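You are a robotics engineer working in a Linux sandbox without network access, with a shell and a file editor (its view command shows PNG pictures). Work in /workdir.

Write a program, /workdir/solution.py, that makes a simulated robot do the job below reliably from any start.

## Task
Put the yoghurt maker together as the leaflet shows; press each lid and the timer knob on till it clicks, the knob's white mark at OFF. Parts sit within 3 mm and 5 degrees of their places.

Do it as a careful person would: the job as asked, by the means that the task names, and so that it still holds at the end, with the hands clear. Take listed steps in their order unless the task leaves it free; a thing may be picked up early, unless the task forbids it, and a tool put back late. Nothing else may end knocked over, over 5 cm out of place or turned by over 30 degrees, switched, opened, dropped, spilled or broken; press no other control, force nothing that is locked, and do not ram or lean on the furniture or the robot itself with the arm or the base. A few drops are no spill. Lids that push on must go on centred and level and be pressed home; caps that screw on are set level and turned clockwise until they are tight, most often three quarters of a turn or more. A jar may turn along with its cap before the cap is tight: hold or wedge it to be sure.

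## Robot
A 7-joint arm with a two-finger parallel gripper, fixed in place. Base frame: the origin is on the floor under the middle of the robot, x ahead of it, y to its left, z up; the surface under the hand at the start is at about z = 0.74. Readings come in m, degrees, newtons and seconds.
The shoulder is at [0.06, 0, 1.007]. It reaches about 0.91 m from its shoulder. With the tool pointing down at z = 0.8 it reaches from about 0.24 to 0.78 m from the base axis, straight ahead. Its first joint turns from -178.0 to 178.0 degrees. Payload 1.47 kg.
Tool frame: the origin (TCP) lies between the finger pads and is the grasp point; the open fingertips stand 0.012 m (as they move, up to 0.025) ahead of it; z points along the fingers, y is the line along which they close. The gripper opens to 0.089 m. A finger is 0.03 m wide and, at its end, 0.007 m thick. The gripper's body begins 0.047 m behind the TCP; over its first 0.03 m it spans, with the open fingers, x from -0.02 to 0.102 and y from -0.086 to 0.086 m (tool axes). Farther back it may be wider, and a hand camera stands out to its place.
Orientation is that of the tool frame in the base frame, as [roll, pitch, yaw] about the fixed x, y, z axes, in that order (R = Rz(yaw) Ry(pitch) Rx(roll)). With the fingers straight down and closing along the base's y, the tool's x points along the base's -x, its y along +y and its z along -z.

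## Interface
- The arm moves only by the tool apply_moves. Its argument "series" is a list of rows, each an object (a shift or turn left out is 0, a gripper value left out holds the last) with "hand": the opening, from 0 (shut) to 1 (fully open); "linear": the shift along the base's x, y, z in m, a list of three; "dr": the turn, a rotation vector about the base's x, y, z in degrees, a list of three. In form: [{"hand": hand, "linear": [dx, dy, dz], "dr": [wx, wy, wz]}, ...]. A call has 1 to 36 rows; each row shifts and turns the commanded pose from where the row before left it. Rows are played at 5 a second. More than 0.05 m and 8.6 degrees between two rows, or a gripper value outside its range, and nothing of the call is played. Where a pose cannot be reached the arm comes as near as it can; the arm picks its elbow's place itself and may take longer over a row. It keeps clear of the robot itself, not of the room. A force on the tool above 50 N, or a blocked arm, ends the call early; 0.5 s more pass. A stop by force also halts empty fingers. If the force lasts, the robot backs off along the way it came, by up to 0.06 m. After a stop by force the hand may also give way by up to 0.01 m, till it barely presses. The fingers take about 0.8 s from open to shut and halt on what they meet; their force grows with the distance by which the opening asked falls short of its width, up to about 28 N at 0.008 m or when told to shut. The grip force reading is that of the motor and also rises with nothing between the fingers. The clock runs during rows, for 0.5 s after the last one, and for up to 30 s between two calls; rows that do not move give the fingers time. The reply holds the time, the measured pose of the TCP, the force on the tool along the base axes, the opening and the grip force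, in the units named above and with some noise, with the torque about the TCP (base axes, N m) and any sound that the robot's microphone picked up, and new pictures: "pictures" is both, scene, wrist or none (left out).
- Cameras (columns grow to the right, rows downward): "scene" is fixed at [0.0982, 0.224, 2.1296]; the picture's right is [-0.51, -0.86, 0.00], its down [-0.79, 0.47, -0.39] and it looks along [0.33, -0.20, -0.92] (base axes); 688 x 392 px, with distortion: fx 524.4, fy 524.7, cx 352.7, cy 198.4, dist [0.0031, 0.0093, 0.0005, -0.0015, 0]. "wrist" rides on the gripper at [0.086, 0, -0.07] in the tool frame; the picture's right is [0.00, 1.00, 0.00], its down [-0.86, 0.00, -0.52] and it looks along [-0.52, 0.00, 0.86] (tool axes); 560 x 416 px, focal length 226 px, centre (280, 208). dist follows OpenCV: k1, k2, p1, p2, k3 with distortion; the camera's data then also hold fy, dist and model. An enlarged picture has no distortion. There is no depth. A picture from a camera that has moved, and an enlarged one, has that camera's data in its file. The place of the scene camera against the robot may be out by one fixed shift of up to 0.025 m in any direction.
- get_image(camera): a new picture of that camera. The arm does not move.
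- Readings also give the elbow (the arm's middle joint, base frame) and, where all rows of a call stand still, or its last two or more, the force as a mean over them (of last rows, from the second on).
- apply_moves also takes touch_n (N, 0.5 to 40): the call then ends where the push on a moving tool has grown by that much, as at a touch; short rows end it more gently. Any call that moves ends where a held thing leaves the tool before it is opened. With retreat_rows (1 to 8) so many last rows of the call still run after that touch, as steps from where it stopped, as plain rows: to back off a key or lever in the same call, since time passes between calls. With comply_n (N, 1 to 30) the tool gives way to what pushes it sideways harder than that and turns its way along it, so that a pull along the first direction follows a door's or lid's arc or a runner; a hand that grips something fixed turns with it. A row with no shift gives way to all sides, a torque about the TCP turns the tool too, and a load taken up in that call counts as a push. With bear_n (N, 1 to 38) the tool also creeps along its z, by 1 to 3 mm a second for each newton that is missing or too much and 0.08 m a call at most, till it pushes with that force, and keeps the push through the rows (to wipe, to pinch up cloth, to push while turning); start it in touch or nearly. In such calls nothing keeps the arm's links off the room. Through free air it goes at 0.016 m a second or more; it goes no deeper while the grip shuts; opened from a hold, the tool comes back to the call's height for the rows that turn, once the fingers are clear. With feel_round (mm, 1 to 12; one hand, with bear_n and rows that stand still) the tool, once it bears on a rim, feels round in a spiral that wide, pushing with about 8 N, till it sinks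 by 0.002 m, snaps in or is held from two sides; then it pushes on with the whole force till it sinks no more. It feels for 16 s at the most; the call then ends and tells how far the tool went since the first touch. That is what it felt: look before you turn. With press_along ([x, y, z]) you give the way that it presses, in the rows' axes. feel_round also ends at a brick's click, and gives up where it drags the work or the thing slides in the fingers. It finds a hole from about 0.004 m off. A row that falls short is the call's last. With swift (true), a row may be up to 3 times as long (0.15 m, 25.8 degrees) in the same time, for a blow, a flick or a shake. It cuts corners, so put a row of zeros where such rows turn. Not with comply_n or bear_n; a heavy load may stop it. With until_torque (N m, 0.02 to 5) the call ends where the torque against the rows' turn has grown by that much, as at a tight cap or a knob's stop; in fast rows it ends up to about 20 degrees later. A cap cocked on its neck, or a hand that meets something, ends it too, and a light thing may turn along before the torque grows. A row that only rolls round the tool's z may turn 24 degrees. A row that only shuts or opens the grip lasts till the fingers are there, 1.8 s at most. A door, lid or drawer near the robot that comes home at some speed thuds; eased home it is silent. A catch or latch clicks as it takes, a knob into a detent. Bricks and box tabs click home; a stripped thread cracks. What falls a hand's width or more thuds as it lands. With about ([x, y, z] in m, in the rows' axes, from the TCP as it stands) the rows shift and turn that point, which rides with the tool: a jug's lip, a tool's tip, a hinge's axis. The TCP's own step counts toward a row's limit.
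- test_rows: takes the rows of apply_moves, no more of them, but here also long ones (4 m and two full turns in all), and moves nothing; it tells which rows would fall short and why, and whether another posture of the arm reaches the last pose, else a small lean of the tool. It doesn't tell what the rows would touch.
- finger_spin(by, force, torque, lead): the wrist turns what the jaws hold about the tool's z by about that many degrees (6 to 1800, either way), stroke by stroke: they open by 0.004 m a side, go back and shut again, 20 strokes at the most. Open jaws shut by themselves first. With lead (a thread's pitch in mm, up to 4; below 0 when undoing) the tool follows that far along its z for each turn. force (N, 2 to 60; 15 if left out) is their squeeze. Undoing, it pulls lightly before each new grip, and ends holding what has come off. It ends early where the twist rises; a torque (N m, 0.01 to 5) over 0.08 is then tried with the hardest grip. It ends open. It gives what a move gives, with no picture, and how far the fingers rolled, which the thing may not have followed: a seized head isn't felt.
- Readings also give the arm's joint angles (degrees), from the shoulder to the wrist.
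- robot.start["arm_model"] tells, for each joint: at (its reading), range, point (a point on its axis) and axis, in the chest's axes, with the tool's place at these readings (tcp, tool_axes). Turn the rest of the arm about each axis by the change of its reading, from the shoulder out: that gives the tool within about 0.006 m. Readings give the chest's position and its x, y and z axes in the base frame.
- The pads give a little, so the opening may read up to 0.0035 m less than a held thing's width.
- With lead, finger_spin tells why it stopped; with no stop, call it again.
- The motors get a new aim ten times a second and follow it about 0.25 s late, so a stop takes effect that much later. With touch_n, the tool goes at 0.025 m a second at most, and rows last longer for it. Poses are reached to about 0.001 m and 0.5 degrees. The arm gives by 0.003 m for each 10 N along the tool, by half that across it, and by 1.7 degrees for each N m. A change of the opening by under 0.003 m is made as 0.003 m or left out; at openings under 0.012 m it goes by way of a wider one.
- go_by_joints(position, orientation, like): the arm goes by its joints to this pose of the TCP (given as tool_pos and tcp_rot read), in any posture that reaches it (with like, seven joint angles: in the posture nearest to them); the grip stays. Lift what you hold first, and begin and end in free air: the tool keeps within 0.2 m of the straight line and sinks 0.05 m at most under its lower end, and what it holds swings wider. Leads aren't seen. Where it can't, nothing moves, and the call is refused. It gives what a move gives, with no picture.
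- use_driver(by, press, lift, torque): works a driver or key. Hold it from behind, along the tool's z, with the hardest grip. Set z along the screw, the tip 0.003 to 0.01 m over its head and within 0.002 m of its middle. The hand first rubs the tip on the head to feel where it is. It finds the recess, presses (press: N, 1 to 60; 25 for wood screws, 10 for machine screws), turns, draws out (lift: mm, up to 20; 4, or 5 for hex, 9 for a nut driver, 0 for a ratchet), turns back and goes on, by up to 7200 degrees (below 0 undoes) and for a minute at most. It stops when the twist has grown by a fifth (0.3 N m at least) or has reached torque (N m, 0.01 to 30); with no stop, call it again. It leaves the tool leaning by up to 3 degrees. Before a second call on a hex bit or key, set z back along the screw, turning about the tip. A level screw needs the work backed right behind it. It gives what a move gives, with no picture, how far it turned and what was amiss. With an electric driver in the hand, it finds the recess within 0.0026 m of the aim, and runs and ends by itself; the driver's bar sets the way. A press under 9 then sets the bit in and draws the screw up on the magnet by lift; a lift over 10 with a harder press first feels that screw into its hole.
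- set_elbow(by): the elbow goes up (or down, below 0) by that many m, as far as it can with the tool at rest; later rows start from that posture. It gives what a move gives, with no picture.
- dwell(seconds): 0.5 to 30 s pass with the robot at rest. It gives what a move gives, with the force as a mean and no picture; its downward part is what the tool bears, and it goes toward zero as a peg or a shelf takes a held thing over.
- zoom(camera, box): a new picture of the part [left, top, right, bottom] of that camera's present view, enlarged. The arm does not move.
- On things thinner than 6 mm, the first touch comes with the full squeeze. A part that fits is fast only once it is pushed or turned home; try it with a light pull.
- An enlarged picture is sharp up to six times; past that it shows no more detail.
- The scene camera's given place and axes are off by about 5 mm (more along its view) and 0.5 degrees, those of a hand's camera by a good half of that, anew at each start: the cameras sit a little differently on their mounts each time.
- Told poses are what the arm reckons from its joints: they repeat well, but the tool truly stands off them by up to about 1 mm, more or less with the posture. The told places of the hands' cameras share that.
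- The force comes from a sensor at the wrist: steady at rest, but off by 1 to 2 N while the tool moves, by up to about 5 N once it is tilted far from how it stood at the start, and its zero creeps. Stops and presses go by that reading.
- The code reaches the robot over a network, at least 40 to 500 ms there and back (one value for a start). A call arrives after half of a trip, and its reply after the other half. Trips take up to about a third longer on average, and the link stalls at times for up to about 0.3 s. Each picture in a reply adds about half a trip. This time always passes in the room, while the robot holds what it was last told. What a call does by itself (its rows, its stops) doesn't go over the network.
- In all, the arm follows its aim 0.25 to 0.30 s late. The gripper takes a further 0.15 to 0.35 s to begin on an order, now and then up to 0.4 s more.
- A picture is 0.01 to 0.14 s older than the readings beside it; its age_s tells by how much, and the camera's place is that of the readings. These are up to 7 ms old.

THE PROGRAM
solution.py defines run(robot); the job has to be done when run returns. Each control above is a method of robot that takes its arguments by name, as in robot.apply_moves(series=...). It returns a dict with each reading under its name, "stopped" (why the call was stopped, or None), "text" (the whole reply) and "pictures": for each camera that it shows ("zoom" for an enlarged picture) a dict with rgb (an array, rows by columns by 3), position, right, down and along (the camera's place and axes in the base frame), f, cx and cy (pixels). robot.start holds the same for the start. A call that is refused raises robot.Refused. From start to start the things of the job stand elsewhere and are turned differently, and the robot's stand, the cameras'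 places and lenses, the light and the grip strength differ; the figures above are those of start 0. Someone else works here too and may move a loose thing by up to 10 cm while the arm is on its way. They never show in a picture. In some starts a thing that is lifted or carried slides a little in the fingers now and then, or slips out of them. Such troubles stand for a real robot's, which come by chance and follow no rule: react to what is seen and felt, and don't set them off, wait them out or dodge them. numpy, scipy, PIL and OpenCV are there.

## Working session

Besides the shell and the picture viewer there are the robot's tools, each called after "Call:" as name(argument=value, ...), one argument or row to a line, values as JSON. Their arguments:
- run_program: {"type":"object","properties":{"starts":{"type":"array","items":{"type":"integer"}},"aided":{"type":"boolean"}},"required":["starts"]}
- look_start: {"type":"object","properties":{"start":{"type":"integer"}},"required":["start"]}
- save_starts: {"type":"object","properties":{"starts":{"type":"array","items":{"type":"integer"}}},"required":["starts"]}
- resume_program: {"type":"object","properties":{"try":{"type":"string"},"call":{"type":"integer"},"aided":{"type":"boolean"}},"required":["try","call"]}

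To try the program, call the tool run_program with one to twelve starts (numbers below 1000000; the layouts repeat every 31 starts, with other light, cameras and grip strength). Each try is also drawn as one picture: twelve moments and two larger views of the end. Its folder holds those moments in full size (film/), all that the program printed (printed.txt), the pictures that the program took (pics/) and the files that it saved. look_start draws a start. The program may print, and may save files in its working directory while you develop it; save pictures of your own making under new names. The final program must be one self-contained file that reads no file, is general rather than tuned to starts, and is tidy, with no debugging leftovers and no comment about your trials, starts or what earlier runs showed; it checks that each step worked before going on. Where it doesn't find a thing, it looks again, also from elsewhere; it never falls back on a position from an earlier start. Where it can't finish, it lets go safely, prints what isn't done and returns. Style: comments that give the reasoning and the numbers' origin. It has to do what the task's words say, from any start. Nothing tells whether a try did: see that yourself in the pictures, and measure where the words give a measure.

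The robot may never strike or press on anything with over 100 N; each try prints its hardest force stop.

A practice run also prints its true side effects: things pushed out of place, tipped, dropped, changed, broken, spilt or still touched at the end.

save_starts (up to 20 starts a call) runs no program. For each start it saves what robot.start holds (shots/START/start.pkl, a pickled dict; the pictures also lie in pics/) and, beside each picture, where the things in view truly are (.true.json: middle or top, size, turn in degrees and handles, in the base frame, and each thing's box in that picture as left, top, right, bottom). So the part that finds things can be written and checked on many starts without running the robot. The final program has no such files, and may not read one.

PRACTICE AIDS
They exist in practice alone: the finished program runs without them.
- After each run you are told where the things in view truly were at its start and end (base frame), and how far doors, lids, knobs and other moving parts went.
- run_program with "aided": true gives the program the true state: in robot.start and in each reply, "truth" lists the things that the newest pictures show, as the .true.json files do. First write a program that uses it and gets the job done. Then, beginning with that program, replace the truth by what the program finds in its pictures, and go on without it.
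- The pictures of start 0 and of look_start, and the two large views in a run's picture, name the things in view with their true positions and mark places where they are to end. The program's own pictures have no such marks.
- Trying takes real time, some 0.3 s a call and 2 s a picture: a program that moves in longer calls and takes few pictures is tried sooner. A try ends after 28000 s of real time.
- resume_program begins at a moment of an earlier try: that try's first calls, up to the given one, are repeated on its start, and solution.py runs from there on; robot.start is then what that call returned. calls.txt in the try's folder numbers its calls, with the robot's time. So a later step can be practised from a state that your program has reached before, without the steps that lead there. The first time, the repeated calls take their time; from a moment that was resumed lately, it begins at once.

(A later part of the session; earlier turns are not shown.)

```bash
cd /workdir && cat src/b_vision.py
```

```text
# ------------------------------------------------------------------ pictures

class Picture:
    """A picture of the hand camera, with the camera's corrected place."""

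    def __init__(self, data, mount, gap, table_colour=None):
        self.rgb = data["rgb"].astype(np.float32)
        self.size = np.array(self.rgb.shape[1::-1])
        self.focal, self.centre = data["f"], np.array([data["cx"], data["cy"]])
        told = Rotation.from_matrix([data["right"], data["down"], data["along"]]).as_matrix()
        axes = told.T @ CAMERA_AXES
        self.tool = make_pose(data["position"] - axes @ CAMERA_PLACE, axes)
        self.gap = gap
        self.remount(mount)

        # Ratios of colours don't change with shade, and against the blue table
        # they don't change with the colour cast either. White lies at warm
        # +0.145 and tint 0, the glass at tint +0.02 to +0.07, the green parts at
        # tint +0.6, the lids at warm +0.8.
        self.smooth = cv2.GaussianBlur(self.rgb, (0, 0), 1.0)
        red, green, blue = np.moveaxis(np.log(self.smooth + 4), -1, 0)
        colour = np.stack([(red - blue) / 2, green - (red + blue) / 2])
        self.light = (red + green + blue) / 3
        self.table_colour = self._table_colour(colour) if table_colour is None else table_colour
        self.warm, self.tint = colour - self.table_colour[:, None, None]

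    def _table_colour(self, colour):
        """The table is the bluest thing that fills much of a wide view."""
        lit = colour[:, self.light > np.median(self.light) - 0.5]
        return np.median(lit[:, lit[0] < np.percentile(lit[0], 10) + 0.05], axis=1)

    def remount(self, mount):
        """`mount`: the camera's shift and turn off its nominal place (tool axes)."""
        self.eye = carry(self.tool, CAMERA_PLACE + mount[:3])
        self.axes = CAMERA_AXES @ (self.tool[:3, :3] @ turn(mount[3:])).T

    def project(self, points):
        seen = (points - self.eye) @ self.axes.T
        return self.centre + self.focal * seen[..., :2] / np.maximum(seen[..., 2:], 1e-3)

    def pixel_size(self, point):
        return (point - self.eye) @ self.axes[2] / self.focal

    def sample(self, image, pixels, outside=0.0):
        at = (pixels - 0.5).astype(np.float32)      # pixel centres lie at +0.5
        flat = at.reshape(len(at), -1, 2)
        values = cv2.remap(image.astype(np.float32), flat[..., 0], flat[..., 1],
                           cv2.INTER_LINEAR, borderValue=outside)
        return values.reshape(at.shape[:-1])

    @cached_property
    def clear(self):
        """Where the view is not blocked by the hand itself."""
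        mask = np.ones(self.rgb.shape[:2], np.uint8)
        for box in finger_boxes(self.gap):
            corners = self.project(carry(self.tool, box_points(box, 1.0)))
            cv2.fillConvexPoly(mask, cv2.convexHull(np.int32(corners.clip(-1e4, 1e4))), 0)
        # The camera's own bracket cuts the view off from 35 degrees below its axis on.
        mask[max(0, int(self.centre[1] + 0.7 * self.focal)):] = 0
        mask[:2], mask[-2:], mask[:, :2], mask[:, -2:] = 0, 0, 0, 0
        return mask

    def hide(self, kind, pose):
        """Takes a part in the foreground out of the clear view."""
        points = np.concatenate([circle(48) * (kind.radius + MM) + UP * z
                                 for z in (0, kind.solid[0][1] * MM)])
        pixels = self.project(carry(pose, points)).clip(-1e4, 1e4)
        cv2.fillConvexPoly(self.clear, cv2.convexHull(np.int32(pixels)), 0)

    @cached_property
    def masks(self):
        """Which pixels have the colour of the table and of each part."""
        plain = np.abs(self.tint) < 0.12
        blue = plain & (self.warm < 0.08) & (self.clear > 0)
        light = self.light - np.median(self.light[blue] if blue.any() else self.light)
        dark = light < -0.7
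        green = (self.tint > 0.3) & (self.warm < 0.4)
        return {"table": blue & ~dark,
                "white": plain & (self.warm > 0.09) & (light > -0.5),
                "rack": green, "dome": green,
                "lid": (self.warm > 0.45) & (self.tint > 0.15),
                "knob": (plain & (self.warm > 0.05)) * (-light / 0.5).clip(0, 1),
                "jar": np.where(plain & ~dark, self.tint / 0.04, 0).clip(-1, 1)}

    def evidence(self, name):
        """+1 where a pixel looks like this part, -1 where not, 0 where it can't tell.

        Glass in front of the rack has a tint of 0.1 to 0.2, the bare rack 0.3 or more.
        """
        if name == "jar":
            image = np.minimum((self.tint - 0.02) / 0.015, (0.27 - self.tint) / 0.05)
            image[self.smooth.max(-1) > 235] = 0        # the lamps' glints
        elif name == "lid":
            image = (self.warm - 0.28) / 0.08           # through glass a lid is half as warm
        else:
            image = 2.0 * self.masks[name] - 1
        return np.float32(image.clip(-1, 1) * self.clear)

    def contrast(self, name):
        """An image that is higher on this part than beside it.

        It is linear in the pixel values where it can be, so that an edge lies
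        halfway down the step, and scaled so that a plain edge is a step of 1.
        """
        red, green, blue = np.moveaxis(self.smooth, -1, 0)
        if name == "jar":
            return self.tint / 0.02
        if name == "lid":
            return ((red + green) / 2 - blue) / 40
        if name == "knob":
            return -(red + green + blue) / 100
        if name == "base":
            return (red - blue * np.exp(2 * self.table_colour[0])) / 20
        return (green - (red + blue) / 2) / 20


# ------------------------------------------------------------------ finding parts

CELL = 3 * MM
GRID = np.stack(np.meshgrid(np.arange(0.15, 1.05, CELL), np.arange(-0.8, 0.8, CELL),
                            indexing="ij"), -1)     # all that the arm can reach


class TopView:
    """Several pictures laid over each other as seen from straight above."""

    def __init__(self, pictures, table):
        self.pictures, self.table = pictures, table

    def layer(self, name, height):
        """A colour's share of each cell at that height, and where any picture sees."""
        points = np.dstack([GRID, np.full(GRID.shape[:2], self.table + height)])
        total, seen = np.zeros((2,) + GRID.shape[:2], np.float32)
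        for picture in self.pictures:
            pixels = picture.project(points)
            # Steep views smear tall things least, so they count most.
            rays = points - picture.eye
            weight = (rays[..., 2] ** 2 / (rays ** 2).sum(-1)) ** 3
            weight *= picture.sample(cv2.erode(picture.clear, np.ones((15, 15))), pixels)
            total += weight * picture.sample(picture.masks[name], pixels)
            seen += weight
        return total / np.maximum(seen, 1e-6), (seen > 1e-3).astype(np.float32)

    @staticmethod
    def mean(layer, inner, outer):
        """A layer's mean over a ring round each cell; 0 where under half is seen."""
        reach = int(outer / CELL) + 1
        distance = np.hypot(*np.mgrid[-reach:reach + 1, -reach:reach + 1]) * CELL
        ring = ((distance >= inner) & (distance <= outer)).astype(np.float32)
        total, seen = (cv2.filter2D(image, -1, ring / ring.sum(), borderType=cv2.BORDER_CONSTANT)
                       for image in layer)
        return np.where(seen > 0.5, total / np.maximum(seen, 0.5), 0)

    @cached_property
    def margin(self):
        """How far each cell lies inside the table's edge."""
        blue = ndimage.binary_opening(self.layer("table", 0.0)[0] > 0.5, iterations=3)
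        labels, count = ndimage.label(blue)
        top = np.zeros(blue.shape, np.uint8)
        if count:
            cells = np.argwhere(labels == 1 + np.bincount(labels[blue] - 1).argmax())
            cv2.fillConvexPoly(top, cv2.convexHull(np.int32(cells[:, ::-1])), 1)
        return ndimage.distance_transform_edt(np.pad(top, 1))[1:-1, 1:-1] * CELL

    def peaks(self, score, least, spacing, count):
        places = []
        score = cv2.GaussianBlur(score.astype(np.float32), (0, 0), 1.0)
        while len(places) < count and score.max() > least:
            near = np.linalg.norm(GRID - GRID.reshape(-1, 2)[score.argmax()], axis=-1) < spacing
            top = near & (score > 0.9 * score.max())
            places.append(np.append(GRID[top].mean(0), self.table))
            score[near] = 0
        return places

    def find_base(self):
        """A white ring with table round it; the timer sticks out on one side."""
        white = self.layer("white", RIM_EDGE)
        table = self.layer("table", RIM_EDGE)
        score = (self.mean(white, 0.095, 0.108) * self.mean(table, 0.114, 0.13)
                 * (1 - self.mean(table, 0, 0.095)))
        for place in self.peaks(score, 0.3, 0.2, 1):
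            white, table = self.layer("white", DIAL_HEIGHT), self.layer("table", DIAL_HEIGHT)
            # Only the timer has table on both its sides; the leaflet is wider.
            pod, free = self.mean(white, 0, 0.026), self.mean(table, 0, 0.012)
            yaws = np.arange(0.0, 360, 1)
            probes = np.array([[0.138, 0, 0], [0.145, 0.052, 0], [0.145, -0.052, 0]])
            cells = np.stack([carry(upright(place, yaw), probes)[:, :2] for yaw in yaws])
            cells = ((cells - GRID[0, 0]) / CELL).T
            fit = [ndimage.map_coordinates(image, cells[:, k], order=1)
                   for k, image in enumerate((pod, free, free))]
            fit = fit[0] * (fit[1] + fit[2])
            if fit.max() > 0.5:
                return upright(place, heading(circle(360)[fit > 0.9 * fit.max()].sum(0)))
        return None

    def find(self, kind, count, base):
        """Rough poses of the parts of one kind that are loose on the table.

        Each is a patch of its colour and size. Table must show round it, which
        rules out the leaflet's drawings and whatever lies on other tables.
        """
        # (height of the patch, its radius, the ring of table round it), in mm
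        height, radius, inner, outer = np.array(
            {"rack": (21, 95, 103, 120), "jar": (35, 24, 42, 56), "lid": (12, 27, 36, 48),
             "dome": (88, 14, 28, 50), "knob": (12, 12, 22, 36)}[kind.name]) * MM
        own = self.layer(kind.name, height)
        score = self.mean(own, 0, radius) - self.mean(own, inner, outer).clip(0)
        score *= self.mean(self.layer("table", height), inner, outer) > 0.5
        score *= self.margin > 25 * MM
        score *= np.linalg.norm(GRID - base[:2, 3], axis=-1) > RIM_RADIUS + radius / 2
        places = self.peaks(score, 0.3, 1.7 * radius, count)
        return [upright(p, self._rack_yaw(own[0], p) if kind is RACK else 0) for p in places]

    @staticmethod
    def _rack_yaw(green, place):
        """The holes are the five dips in the green along their circle."""
        cells = (place[:2] + HOLE_CIRCLE * circle(120)[:, :2] - GRID[0, 0]) / CELL
        wave = np.fft.fft(-ndimage.map_coordinates(green, cells.T, order=1))[JARS]
        return -np.degrees(np.angle(wave)) / JARS

    def find_leaflet(self, base):
        """The two ends of the leaflet's foot: the long straight edge of white near the base."""
        white, _ = self.layer("white", 0.0)
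        local = carry(np.linalg.inv(base), np.dstack([GRID, GRID[..., 0]]))
        distance = np.linalg.norm(local[..., :2], axis=-1)
        behind = (white > 0.5) & (distance > 0.14) & (distance < 0.32) & (local[..., 0] < 0)
        labels, count = ndimage.label(ndimage.binary_opening(
            ndimage.binary_closing(behind, iterations=2), iterations=2))
        if not count:
            return None
        points = GRID[labels == 1 + np.bincount(labels[labels > 0] - 1).argmax()]
        hull = cv2.approxPolyDP(cv2.convexHull(np.float32(points)), 0.01, True)[:, 0]
        edges = [np.array(e) for e in zip(hull, np.roll(hull, 1, 0)) if np.linalg.norm(e[0] - e[1]) > 0.15]
        return min(edges, key=lambda e: np.linalg.norm(e.mean(0) - base[:2, 3]), default=None)


# ------------------------------------------------------------------ fitting outlines

def silhouette(picture, pose, profile, count=160):
    """Points (in the part's frame) along a round body's outline, and its normals in the picture."""
    points = np.concatenate([circle(96) * r + UP * z for r, z in profile]) * MM
    pixels = picture.project(carry(pose, points))
    hull = cv2.convexHull(np.float32(pixels), returnPoints=False).ravel()
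    points, pixels = points[np.append(hull, hull[0])], pixels[np.append(hull, hull[0])]
    sides = np.diff(pixels, axis=0)
    lengths = np.linalg.norm(sides, axis=1)
    marks = np.append(0, np.cumsum(lengths))
    along = (np.arange(count) + 0.5) * marks[-1] / count
    side = np.searchsorted(marks, along) - 1
    share = ((along - marks[side]) / lengths[side])[:, None]
    normals = sides[side][:, ::-1] * [1, -1] / lengths[side, None]
    normals *= np.sign(((pixels[side] - pixels.mean(0)) * normals).sum(1))[:, None]
    return points[side] * (1 - share) + points[side + 1] * share, normals


def brink(picture, pose, middle, radius, count):
    """The stretch of a circular edge whose wall is hidden, so that the top ends sharply.

    A negative radius stands for a hole.
    """
    outward = circle(count)
    points = middle + radius * outward
    world = carry(pose, points)
    pixels = picture.project(world)
    along = picture.project(carry(pose, points + np.cross(UP, outward) * 1e-4)) - pixels
    normals = along[:, ::-1] * [1, -1] / np.linalg.norm(along, axis=1, keepdims=True)
    ahead = picture.project(carry(pose, points + outward * 1e-4)) - pixels
    normals *= np.sign((ahead * normals).sum(1))[:, None]
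    hidden = ((picture.eye - world) * (outward @ pose[:3, :3].T)).sum(1) < 0
    return points[hidden], normals[hidden]


def hole_middles(rack):
    return carry(rack, HOLE_CIRCLE * circle(JARS))


def outline(picture, kind, pose):
    """The edges of a part (None: the base) that this picture can show."""
    if kind is None:
        pieces = [brink(picture, pose, UP * RIM_EDGE, RIM_RADIUS, 160)]
    elif kind is RACK:
        pieces = [brink(picture, pose, UP * RACK_TOP, RACK_RADIUS, 120)]
        pieces += [brink(picture, pose, middle + UP * RACK_TOP, -HOLE_RADIUS, 48)
                   for middle in hole_middles(np.eye(4))]
    else:
        pieces = [silhouette(picture, pose, kind.outline)]
    points, normals = (np.concatenate(column) for column in zip(*pieces))
    pixels = picture.project(carry(pose, points))
    free = np.ones(len(points), bool)
    for step in (-4, 4):
        free &= picture.sample(picture.clear, pixels + step * normals) > 0.99
    return points[free], normals[free]


def drop_across(picture, image, pixels, normals):
    """How far the image falls over 3 px outward."""
    return (picture.sample(image, pixels - 1.5 * normals, np.nan)
            - picture.sample(image, pixels + 1.5 * normals, np.nan))


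def best_shift(picture, image, pixels, normals, reach):
    """The shift of a whole outline that lays most of it on edges, faint or strong."""
    best = np.zeros(2)
    for span in (reach, reach / 8):
        steps = np.linspace(-span, span, 25)
        shifts = best + np.stack(np.meshgrid(steps, steps), -1).reshape(-1, 2)
        blurred = cv2.GaussianBlur(image, (0, 0), max(0.5, span / 16))
        drop = drop_across(picture, blurred, pixels + shifts[:, None], normals * max(1, span / 16))
        best = shifts[np.tanh(2 * np.nan_to_num(drop)).sum(1).argmax()]
    return best


def trace(picture, image, pixels, normals, span):
    """The steepest fall along each normal: where it is, and whether it is a real edge."""
    steps = np.arange(-span, span + 0.25, 0.5)
    across = normals[:, None]
    drop = np.nan_to_num(drop_across(picture, image, pixels[:, None] + across * steps[:, None], across))
    drop = ndimage.gaussian_filter1d(drop, 1.0, axis=1, mode="nearest")
    peak, rows = drop.argmax(1), np.arange(len(drop))
    inner = peak.clip(1, len(steps) - 2)
    before, top, after = (drop[rows, inner + k] for k in (-1, 0, 1))
    nudge = ((after - before) / (2 * (2 * top - before - after) + 1e-9)).clip(-1, 1)
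    return pixels + normals * (steps[inner] + 0.5 * nudge)[:, None], (top > 0.25) & (peak == inner)


def fit_outline(picture, kind, guess, spread, axes=None, reach=8 * MM):
    """Moves a part's model onto its edges in the picture.

    `spread`: how far it may shift (m) along, and turn about, each of `axes`.
    Returns the pose and the share of the outline that lies on an edge.
    """
    axes = np.eye(3) if axes is None else axes
    image = picture.contrast(kind.name if kind else "base")
    pivot = carry(guess, UP * (kind.tips if kind else 0))

    def moved(x):
        swing = turn(axes @ x[3:])
        return make_pose(pivot + axes @ x[:3] + swing @ (guess[:3, 3] - pivot),
                         swing @ guess[:3, :3])

    pose, support = guess, 0.0
    for stage, span in enumerate((5, 4, 2.5, 2.5)):
        points, normals = outline(picture, kind, pose)
        if len(points) < 20:
            return guess, 0.0
        pixels = picture.project(carry(pose, points))
        if stage == 0:
            pixels += best_shift(picture, image, pixels, normals, reach / picture.pixel_size(pivot))
        edge, real = trace(picture, image, pixels, normals, span)

        def misses(x):
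            return ((picture.project(carry(moved(x), points)) - edge) * normals).sum(1)[real]

        x = least_squares(misses, np.zeros(6), np.maximum(spread, 1e-6), 1.5 if stage == 0 else 0.8, 8)
        pose, support = moved(x), np.sum(np.abs(misses(x)) < 1.5) / len(points)
    return pose, support


def read_dial(picture, base, reach):
    """Finds the dial's words: their numbers in DIAL_WORDS and their places in the picture."""
    step = 0.2 * MM
    line = np.arange(-0.04 - reach, 0.04 + reach, step)
    x, y = np.meshgrid(SPINDLE[0] + line, line, indexing="ij")
    pixels = picture.project(carry(base, np.dstack([x, y, np.full_like(x, DIAL_HEIGHT)])))
    grey = picture.sample(picture.rgb[..., 1], pixels)
    clear = picture.sample(picture.clear, pixels)
    # Ink is what is darker than its surroundings and under 3 mm thick.
    paper = cv2.morphologyEx(cv2.GaussianBlur(grey, (0, 0), 1), cv2.MORPH_CLOSE, np.ones((15, 15)))
    ink = (1 - grey / np.maximum(paper, 1) - 0.05).clip(0) * clear

    def window(word, margin):
        return (np.abs(x - word[0]) < word[2] + margin) & (np.abs(y - word[1]) < word[3] + margin)

    pattern = sum(2.0 * window(word, 0) - window(word, 2 * MM) for word in DIAL_WORDS)
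    border = int(reach / step)
    match = cv2.matchTemplate(np.float32(ink), np.float32(pattern[border:-border, border:-border]), cv2.TM_CCORR)
    offset = (np.array(np.unravel_index(match.argmax(), match.shape)) - border) * step
    numbers, places = [], []
    for number, word in enumerate(DIAL_WORDS):
        word = word + np.append(offset, [0, 0])
        for _ in range(3):
            inside = window(word, 1.2 * MM)
            weight = ink * inside + 1e-9
            word[:2] = np.average(x, weights=weight), np.average(y, weights=weight)
        # A word counts if it is wholly in view, with bare white dial round it.
        frame = window(word, 2 * MM) & ~inside
        if (inside.any() and clear[inside].min() > 0.99 and ink[inside].mean() > 0.015
                and ink[frame].mean() < 0.15 * ink[inside].mean()
                and np.abs(word[:2] - DIAL_WORDS[number, :2] - offset).max() < 2 * MM):
            numbers.append(number)
            places.append(picture.project(carry(base, [word[0], word[1], DIAL_HEIGHT])))
    return numbers, np.reshape(places, (-1, 2))


def fit_base(pictures, base, mount, spread, reach=10 * MM):
    """Fits the base's rim and dial in all pictures, and the camera's mount along with them.

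    `spread`: how far off the base's x, y, z and yaw and the mount's six values may be.
    Returns the base's pose, the mount, the share of the rim on edges and the
    number of words that agree.
    """
    start = np.concatenate([base[:3, 3], [yaw_of(base)], mount])
    spread = np.maximum(spread, 1e-7)
    words = np.column_stack([DIAL_WORDS[:, :2], np.full(len(DIAL_WORDS), DIAL_HEIGHT)])
    x = start
    for stage, span in enumerate((6, 4, 2.5)):
        base, seen, total = upright(x[:3], x[3]), [], 0
        for picture in pictures:
            picture.remount(x[4:])
            image = picture.contrast("base")
            points, normals = outline(picture, None, base)
            pixels, real = picture.project(carry(base, points)), np.zeros(len(points), bool)
            if len(points) >= 20:
                if stage == 0:
                    pixels += best_shift(picture, image, pixels, normals,
                                         reach / picture.pixel_size(base[:3, 3]))
                pixels, real = trace(picture, image, pixels, normals, span)
            total += len(points)
            numbers, places = read_dial(picture, base, reach if stage < 2 else 3 * MM)
            seen.append((picture, points[real], normals[real], pixels[real], words[numbers], places))

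        def misses(x):
            pose, rim, dial = upright(x[:3], x[3]), [], []
            for picture, points, normals, edge, inked, places in seen:
                picture.remount(x[4:])
                rim.append(((picture.project(carry(pose, points)) - edge) * normals).sum(1))
                dial.append(picture.project(carry(pose, inked)) - places)
            return np.concatenate(rim), np.concatenate(dial)

        def residuals(x):
            rim, dial = misses(x)       # a word is as telling as five edge points
            return np.concatenate([rim] + [dial.ravel()] * 5)

        x = least_squares(residuals, start, spread, (3, 1.5, 0.8)[stage], 8)
    rim, dial = misses(x)
    return (upright(x[:3], x[3]), x[4:], np.sum(np.abs(rim) < 1.5) / max(total, 1),
            int(np.sum(np.linalg.norm(dial, axis=1) < 2.5)))


def read_mark(picture, knob):
    """The knob's pose, turned so that its x axis runs out along the white mark."""
    line = np.arange(-15, 15, 0.1) * MM
    x, y = np.meshgrid(line, line, indexing="ij")
    pixels = picture.project(carry(knob, np.dstack([x, y, np.full_like(x, 19 * MM)])))
    grey = picture.sample(picture.smooth.min(-1), pixels)
    top = (np.hypot(x, y) < 11.5 * MM) & (picture.sample(picture.clear, pixels) > 0.99)
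    if not top.any() or grey[top].max() < 1.8 * np.median(grey[top]):
        return None
    labels, _ = ndimage.label(top & (grey > (grey[top].max() + np.median(grey[top])) / 2))
    mark = labels == labels[top][grey[top].argmax()]
    points = np.stack([x[mark], y[mark]], 1)
    _, sizes, directions = np.linalg.svd(points - points.mean(0), full_matrices=False)
    if len(points) < 500 or sizes[0] < 2 * sizes[1]:    # the mark is a bar, 2.4 x 11 mm
        return None
    direction = directions[0] * np.sign(directions[0] @ points.mean(0))
    return knob @ upright(np.zeros(3), heading(direction))


# ------------------------------------------------------------------ fallen parts

@cache
def skin(kind):
    """Patches of equal area over a part's coloured surface: their middles and normals."""
    def spiral(count):      # the golden angle spreads points evenly
        angles = np.arange(count) * np.pi * (3 - np.sqrt(5))
        return np.stack([np.cos(angles), np.sin(angles), 0 * angles], 1), (np.arange(count)[:, None] + 0.5) / count

    if kind is RACK:
        outward, share = spiral(500)
        points = outward * np.sqrt(share) * RACK_RADIUS + UP * RACK_TOP
        points = points[np.linalg.norm(points[:, None] - hole_middles(np.eye(4)), axis=-1).min(1) > HOLE_RADIUS]
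        return points, np.tile(UP, (len(points), 1))
    radii, heights = np.array(kind.outline).T * MM
    length = heights[-1] - heights[0]
    outward, share = spiral(int(300 * length / (length + radii[1])))
    levels = heights[0] + share * length
    points, normals = [outward * np.interp(levels, heights, radii) + UP * levels], [outward]
    outward, share = spiral((300 - len(outward)) // 2)
    for end in (0, -1):
        points.append(outward * np.sqrt(share) * radii[end] + UP * heights[end])
        normals.append(np.tile(UP, (len(outward), 1)))
    return np.concatenate(points), np.concatenate(normals)


def fit_solid(pictures, kind, low, high):
    """Finds a part in any attitude, with its middle between two corners.

    It is laid so as to cover as much of its colour as it can in all pictures, and
    nothing else: the best of many random poses climb in ever smaller steps, and
    the worst drop out. Returns the pose and the mean evidence under it.
    """
    points, normals = skin(kind)
    middle, rng = points.mean(0), np.random.default_rng(0)
    points, size = points - middle, np.linalg.norm(points - middle, axis=1).max()
    evidence = [picture.evidence(kind.name) for picture in pictures]

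    def rate(places, axes, blur):
        world, facing = places[:, None] + points @ axes.transpose(0, 2, 1), normals @ axes.transpose(0, 2, 1)
        covered, area = 0, 0
        for picture, image in zip(pictures, evidence):
            rays = picture.eye - world
            seen = np.abs((facing * rays).sum(-1)) / (rays ** 2).sum(-1) ** 1.5     # a patch's solid angle
            image = cv2.GaussianBlur(image, (0, 0), blur / picture.pixel_size(high))
            covered, area = covered + (seen * picture.sample(image, picture.project(world))).sum(1), area + seen.sum(1)
        return covered, area

    places, axes = rng.uniform(low, high, (8000, 3)), Rotation.random(8000, rng).as_matrix()
    score, area = rate(places, axes, 4 * MM)
    for step, count in zip(np.geomspace(8, 0.3, 24) * MM, np.geomspace(150, 6, 24).astype(int)):
        best = np.argsort(-score)[:count]
        jumps = rng.normal(size=(count, 16, 6)) * step
        jumps[:, 0] = 0
        places = (places[best, None] + jumps[..., :3]).reshape(-1, 3).clip(low, high)
        axes = turn(np.degrees(jumps[..., 3:].reshape(-1, 3) / size)) @ axes[best].repeat(16, 0)
        score, area = rate(places, axes, max(step / 2, size / 30))
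        best = score.reshape(count, 16).argmax(1) + 16 * np.arange(count)
        places, axes, score, area = places[best], axes[best], score[best], area[best]
    best = score.argmax()
    return make_pose(places[best] - axes[best] @ middle, axes[best]), score[best] / area[best]
```

```bash
cd /workdir && cat src/c_arm.py src/d_plan.py
```

```text
# ------------------------------------------------------------------ the arm

MAX_TWIST = 160.0       # the last joint ends at 175 degrees


def twist_of(pose):
    """The hand's turn away from "camera outward", where the last joint reads 0."""
    return wrap(yaw_of(pose) - bearing(pose[:3, 3]))


class Arm:
    """The robot's controls, with absolute poses and the latest readings."""

    def __init__(self, robot):
        self.robot = robot
        self.opening = FULL_GAP
        self.clicks = 0         # how many snaps and clicks have been heard
        self._note(robot.start)
        # The reach, from the arm's own model: the shoulder, the two links at
        # full stretch, and the wrist's place behind and beside the TCP.
        model = robot.start["arm_model"]
        shoulder, elbow, wrist = np.array(model["point"])[[1, 3, 5]]
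        self.shoulder = shoulder + robot.start["chest position"]
        self.stretch = np.linalg.norm(elbow - shoulder) + np.linalg.norm(wrist - elbow)
        lever = np.array(model["tool_axes"]) @ (np.array(model["tcp"]) - wrist)
        self.wrist_behind, self.wrist_beside = lever[2], np.hypot(lever[0], lever[1])

    def _note(self, reply):
        axes = Rotation.from_euler("xyz", reply["tcp_rot"], degrees=True).as_matrix()
        self.pose = make_pose(reply["tool_pos"], axes)
        self.gap = reply["finger_gap"]
        self.force = np.array(reply["wrist_force"])
        self.stopped = reply["stopped"]
        self.clicks += any(sound in str(reply.get("heard")) for sound in ("snap", "click"))

    def wrist(self, pose):
        behind = pose[:3, 3] - self.wrist_behind * pose[:3, 2]
        across = behind - self.shoulder
        across -= (across @ pose[:3, 2]) * pose[:3, 2]
        return behind - self.wrist_beside * across / np.linalg.norm(across)

    def spare_reach(self, pose):
        """How far the arm is from its full stretch, where it stalls."""
        return self.stretch - np.linalg.norm(self.wrist(pose) - self.shoulder)

    def within_reach(self, pose, spare=15 * MM):
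        """The pose, drawn in toward the shoulder as far as need be."""
        while self.spare_reach(pose) < spare:
            pose = shifted(pose, (self.shoulder - pose[:3, 3]) * [0.003, 0.003, 0])
        return pose

    def play(self, steps, **stops):
        """Plays (shift, turn) rows; tells whether they all ran."""
        rows = [{"hand": float(np.clip(self.opening / FULL_GAP, 0, 1)),
                 "linear": [float(v) for v in shift], "dr": [float(v) for v in swing]}
                for shift, swing in steps]
        for first in range(0, len(rows), 36):
            self._note(self.robot.apply_moves(series=rows[first:first + 36], **stops))
            if self.stopped:
                return False
        return True

    def rest(self, rows=2, **stops):
        return self.play([(np.zeros(3), np.zeros(3))] * rows, **stops)

    def grip(self, opening):
        self.opening = opening
        self.rest(1)

    def shift(self, shift, step=0.02, **stops):
        count = int(np.linalg.norm(shift) / step) + 1
        return self.play([(np.asarray(shift) / count, np.zeros(3))] * count, **stops)

    def go(self, goal, step=0.04):
        """A straight move; the hand turns the way round that its last joint allows."""
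        start = self.pose
        sweep = (bearing(goal[:3, 3]) + twist_of(goal)) - (bearing(start[:3, 3]) + twist_of(start))
        if abs(wrap(sweep)) < 15:
            sweep = wrap(sweep)
        way = goal[:3, 3] - start[:3, 3]
        tip_over = turn_between(turn(-UP * sweep) @ goal[:3, :3], start)
        count = int(max(np.linalg.norm(way) / step, np.hypot(sweep, np.linalg.norm(tip_over)) / 7)) + 1
        # Half steps at both ends ease what is carried into and out of the move.
        shares = np.array([0.5] + [1.0] * (count - 1) + [0.5]) / count if count > 1 else np.ones(1)
        spare = min(self.spare_reach(start), self.spare_reach(goal), 15 * MM) - MM
        poses = [self.within_reach(make_pose(start[:3, 3] + way * s,
                                             turn(UP * sweep * s) @ turn(tip_over * s) @ start[:3, :3]), spare)
                 for s in np.append(0, shares.cumsum())]
        ran = self.play([((b - a)[:3, 3], turn_between(b, a)) for a, b in zip(poses, poses[1:])])
        if not ran or np.linalg.norm(self.pose[:3, 3] - goal[:3, 3]) > 5 * MM:
            raise Trouble(f"a move ended early ({self.stopped or 'out of reach'})")

    def nudge(self, now, goal):
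        """The small move from a pose that the camera's data give, which are the finer ones."""
        way, swing = goal[:3, 3] - now[:3, 3], turn_between(goal, now)
        count = int(max(np.linalg.norm(way) / 0.01, np.linalg.norm(swing) / 4)) + 1
        self.play([(way / count, swing / count)] * count)

    def rise(self, height, step=0.03):
        if self.pose[2, 3] < height - 2 * MM:
            self.shift(UP * (height - self.pose[2, 3]), step)

    def unfold(self, goal):
        """Goes there by the joints, into the plain elbow-up posture."""
        angles = Rotation.from_matrix(goal[:3, :3]).as_euler("xyz", degrees=True)
        like = [bearing(goal[:3, 3]), 10, 0, 100, 0, 80, -twist_of(goal)]
        self._note(self.robot.go_by_joints(position=goal[:3, 3].tolist(), orientation=angles.tolist(),
                                           like=[float(v) for v in like]))

    def photo(self):
        reply = self.robot.get_image(camera="wrist")
        return reply["pictures"]["wrist"]

    def zoom(self, box):
        return self.robot.zoom(camera="wrist", box=[int(round(v)) for v in box])["pictures"]["zoom"]


# ------------------------------------------------------------------ planning grips

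OPEN_TO_TAKE = 20 * MM      # how much wider than a part the fingers come down round it
OPEN_TO_LEAVE = 8 * MM      # and leave it; there is little room between the jars
CARRY_HEIGHT = 125 * MM     # of a carried part's foot: over the dome and the rack's post
LEAFLET_LEAN = 30.0         # it leans back by about 35 degrees


def grip_pose(kind, part, twist, tilt):
    """The tool's pose that holds an upright part.

    A tilted finger reaches down with one corner of its 30 mm wide end, so then
    that corner is brought to the part's middle instead of the finger's.
    """
    axes = hand_axes(bearing(part[:3, 3]) + twist, tilt)
    corner = 12 * MM * min(1, tilt / 25)
    height = kind.tips + (15 * MM - corner) * np.sin(np.radians(tilt))
    return make_pose(part[:3, 3] + UP * height - axes @ [-corner, 0, fingertip(kind.width)], axes)


@cache
def hand_points(gap):
    return np.concatenate([box_points(box, 8 * MM) for box in finger_boxes(gap)]
                          + [box_points(box, 16 * MM) for box in BODY_BOXES])


class Room:
    """All that stands on the table, as rings (x, y, inner, outer, top) and the leaflet's wedge."""

    def __init__(self, base, leaflet, parts):
        self.table, self.leaflet = base[2, 3], leaflet
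        middle, spindle = base[:2, 3], carry(base, SPINDLE)[:2]
        rings = [(*middle, 99 * MM, 110 * MM, self.table + 66 * MM),
                 (*middle, -1, 110 * MM, self.table + BOWL_FLOOR - 10 * MM),
                 (*spindle, -1, 44 * MM, self.table + DIAL_HEIGHT - 10 * MM)]
        rings += [(*pose[:2, 3], -1, radius * MM, pose[2, 3] + top * MM)
                  for kind, pose in parts for radius, top in kind.solid]
        self.rings = np.array(rings)
        self.safe_height = max(self.table + CARRY_HEIGHT, self.rings[:, 4].max() + 15 * MM)

    def clearance(self, points):
        """The least distance of these points from any obstacle."""
        x, y, inner, outer, top = self.rings.T
        distance = np.hypot(points[:, :1] - x, points[:, 1:2] - y)
        beside, over = np.maximum(distance - outer, inner - distance), points[:, 2:] - top
        least = np.where((beside > 0) & (over > 0), np.hypot(beside, over), np.maximum(beside, over)).min()
        if self.leaflet is not None:
            middle, half = self.leaflet.mean(0), (self.leaflet[1] - self.leaflet[0]) / 2
            along = half / np.linalg.norm(half)
            back = np.array([along[1], -along[0]])
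            back *= np.sign(back @ (middle - SHOULDER))
            lean = np.radians(LEAFLET_LEAN)
            ahead = (points[:, 2] - self.table) * np.sin(lean) - (points[:, :2] - middle) @ back * np.cos(lean)
            aside = np.abs((points[:, :2] - middle) @ along) - np.linalg.norm(half)
            least = min(least, np.maximum(ahead, aside).min())
        return least


def hand_clearance(arm, room, hand, gap):
    """Of the hand, the wrist and the forearm; the last two are taken as 110 mm thick."""
    wrist = arm.wrist(hand)
    forearm = wrist + np.linspace(0, 0.5, 12)[:, None] * (arm.shoulder - wrist)
    return min(room.clearance(carry(hand, hand_points(gap))),
               room.clearance(forearm) - 55 * MM, wrist[2] - room.table - 55 * MM)


def plan_grip(arm, kind, part, goal, room, steepest, period):
    """The best grip that suits both ends of a move: (hand at the part, the goal as it will be met).

    All obstacles reach down to the table and the hand comes straight from above,
    so only its lowest pose needs checking. Returns None if there is no such grip.
    """
    def merit(pose, twist, tilt, gap):
        hand = grip_pose(kind, pose, twist, tilt)
        spare = min(arm.spare_reach(hand), arm.spare_reach(shifted(hand, UP * (room.safe_height - pose[2, 3]))))
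        if abs(twist) > MAX_TWIST or spare < 6 * MM:
            return -np.inf
        room_left = hand_clearance(arm, room, hand, gap)
        if room_left < 2 * MM:
            return -np.inf
        # In mm of room: more than 15 gain nothing, and twist and tilt cost a little.
        return (min(room_left, 15 * MM) + min(spare, 20 * MM) / 2) / MM - abs(twist) / 60 - tilt / 6

    swing = (yaw_of(goal) - bearing(goal[:3, 3])) - (yaw_of(part) - bearing(part[:3, 3]))
    best, found = -np.inf, None
    for tilt in range(0, steepest + 1, 5):
        arrive = cache(lambda twist: merit(goal, twist, tilt, kind.width + OPEN_TO_LEAVE))
        for twist in range(-160, 161, 5):
            leave = merit(part, twist, tilt, kind.width + OPEN_TO_TAKE)
            for extra in np.arange(0, 360, period) if leave > -np.inf else ():
                total = leave + arrive(round(wrap(twist + swing + extra)))
                if total > best:
                    best, found = total, (grip_pose(kind, part, twist, tilt), goal @ upright(np.zeros(3), extra))
        if best > 50 - (tilt + 5) / 3:      # no steeper grip can do better
            break
    return found
```

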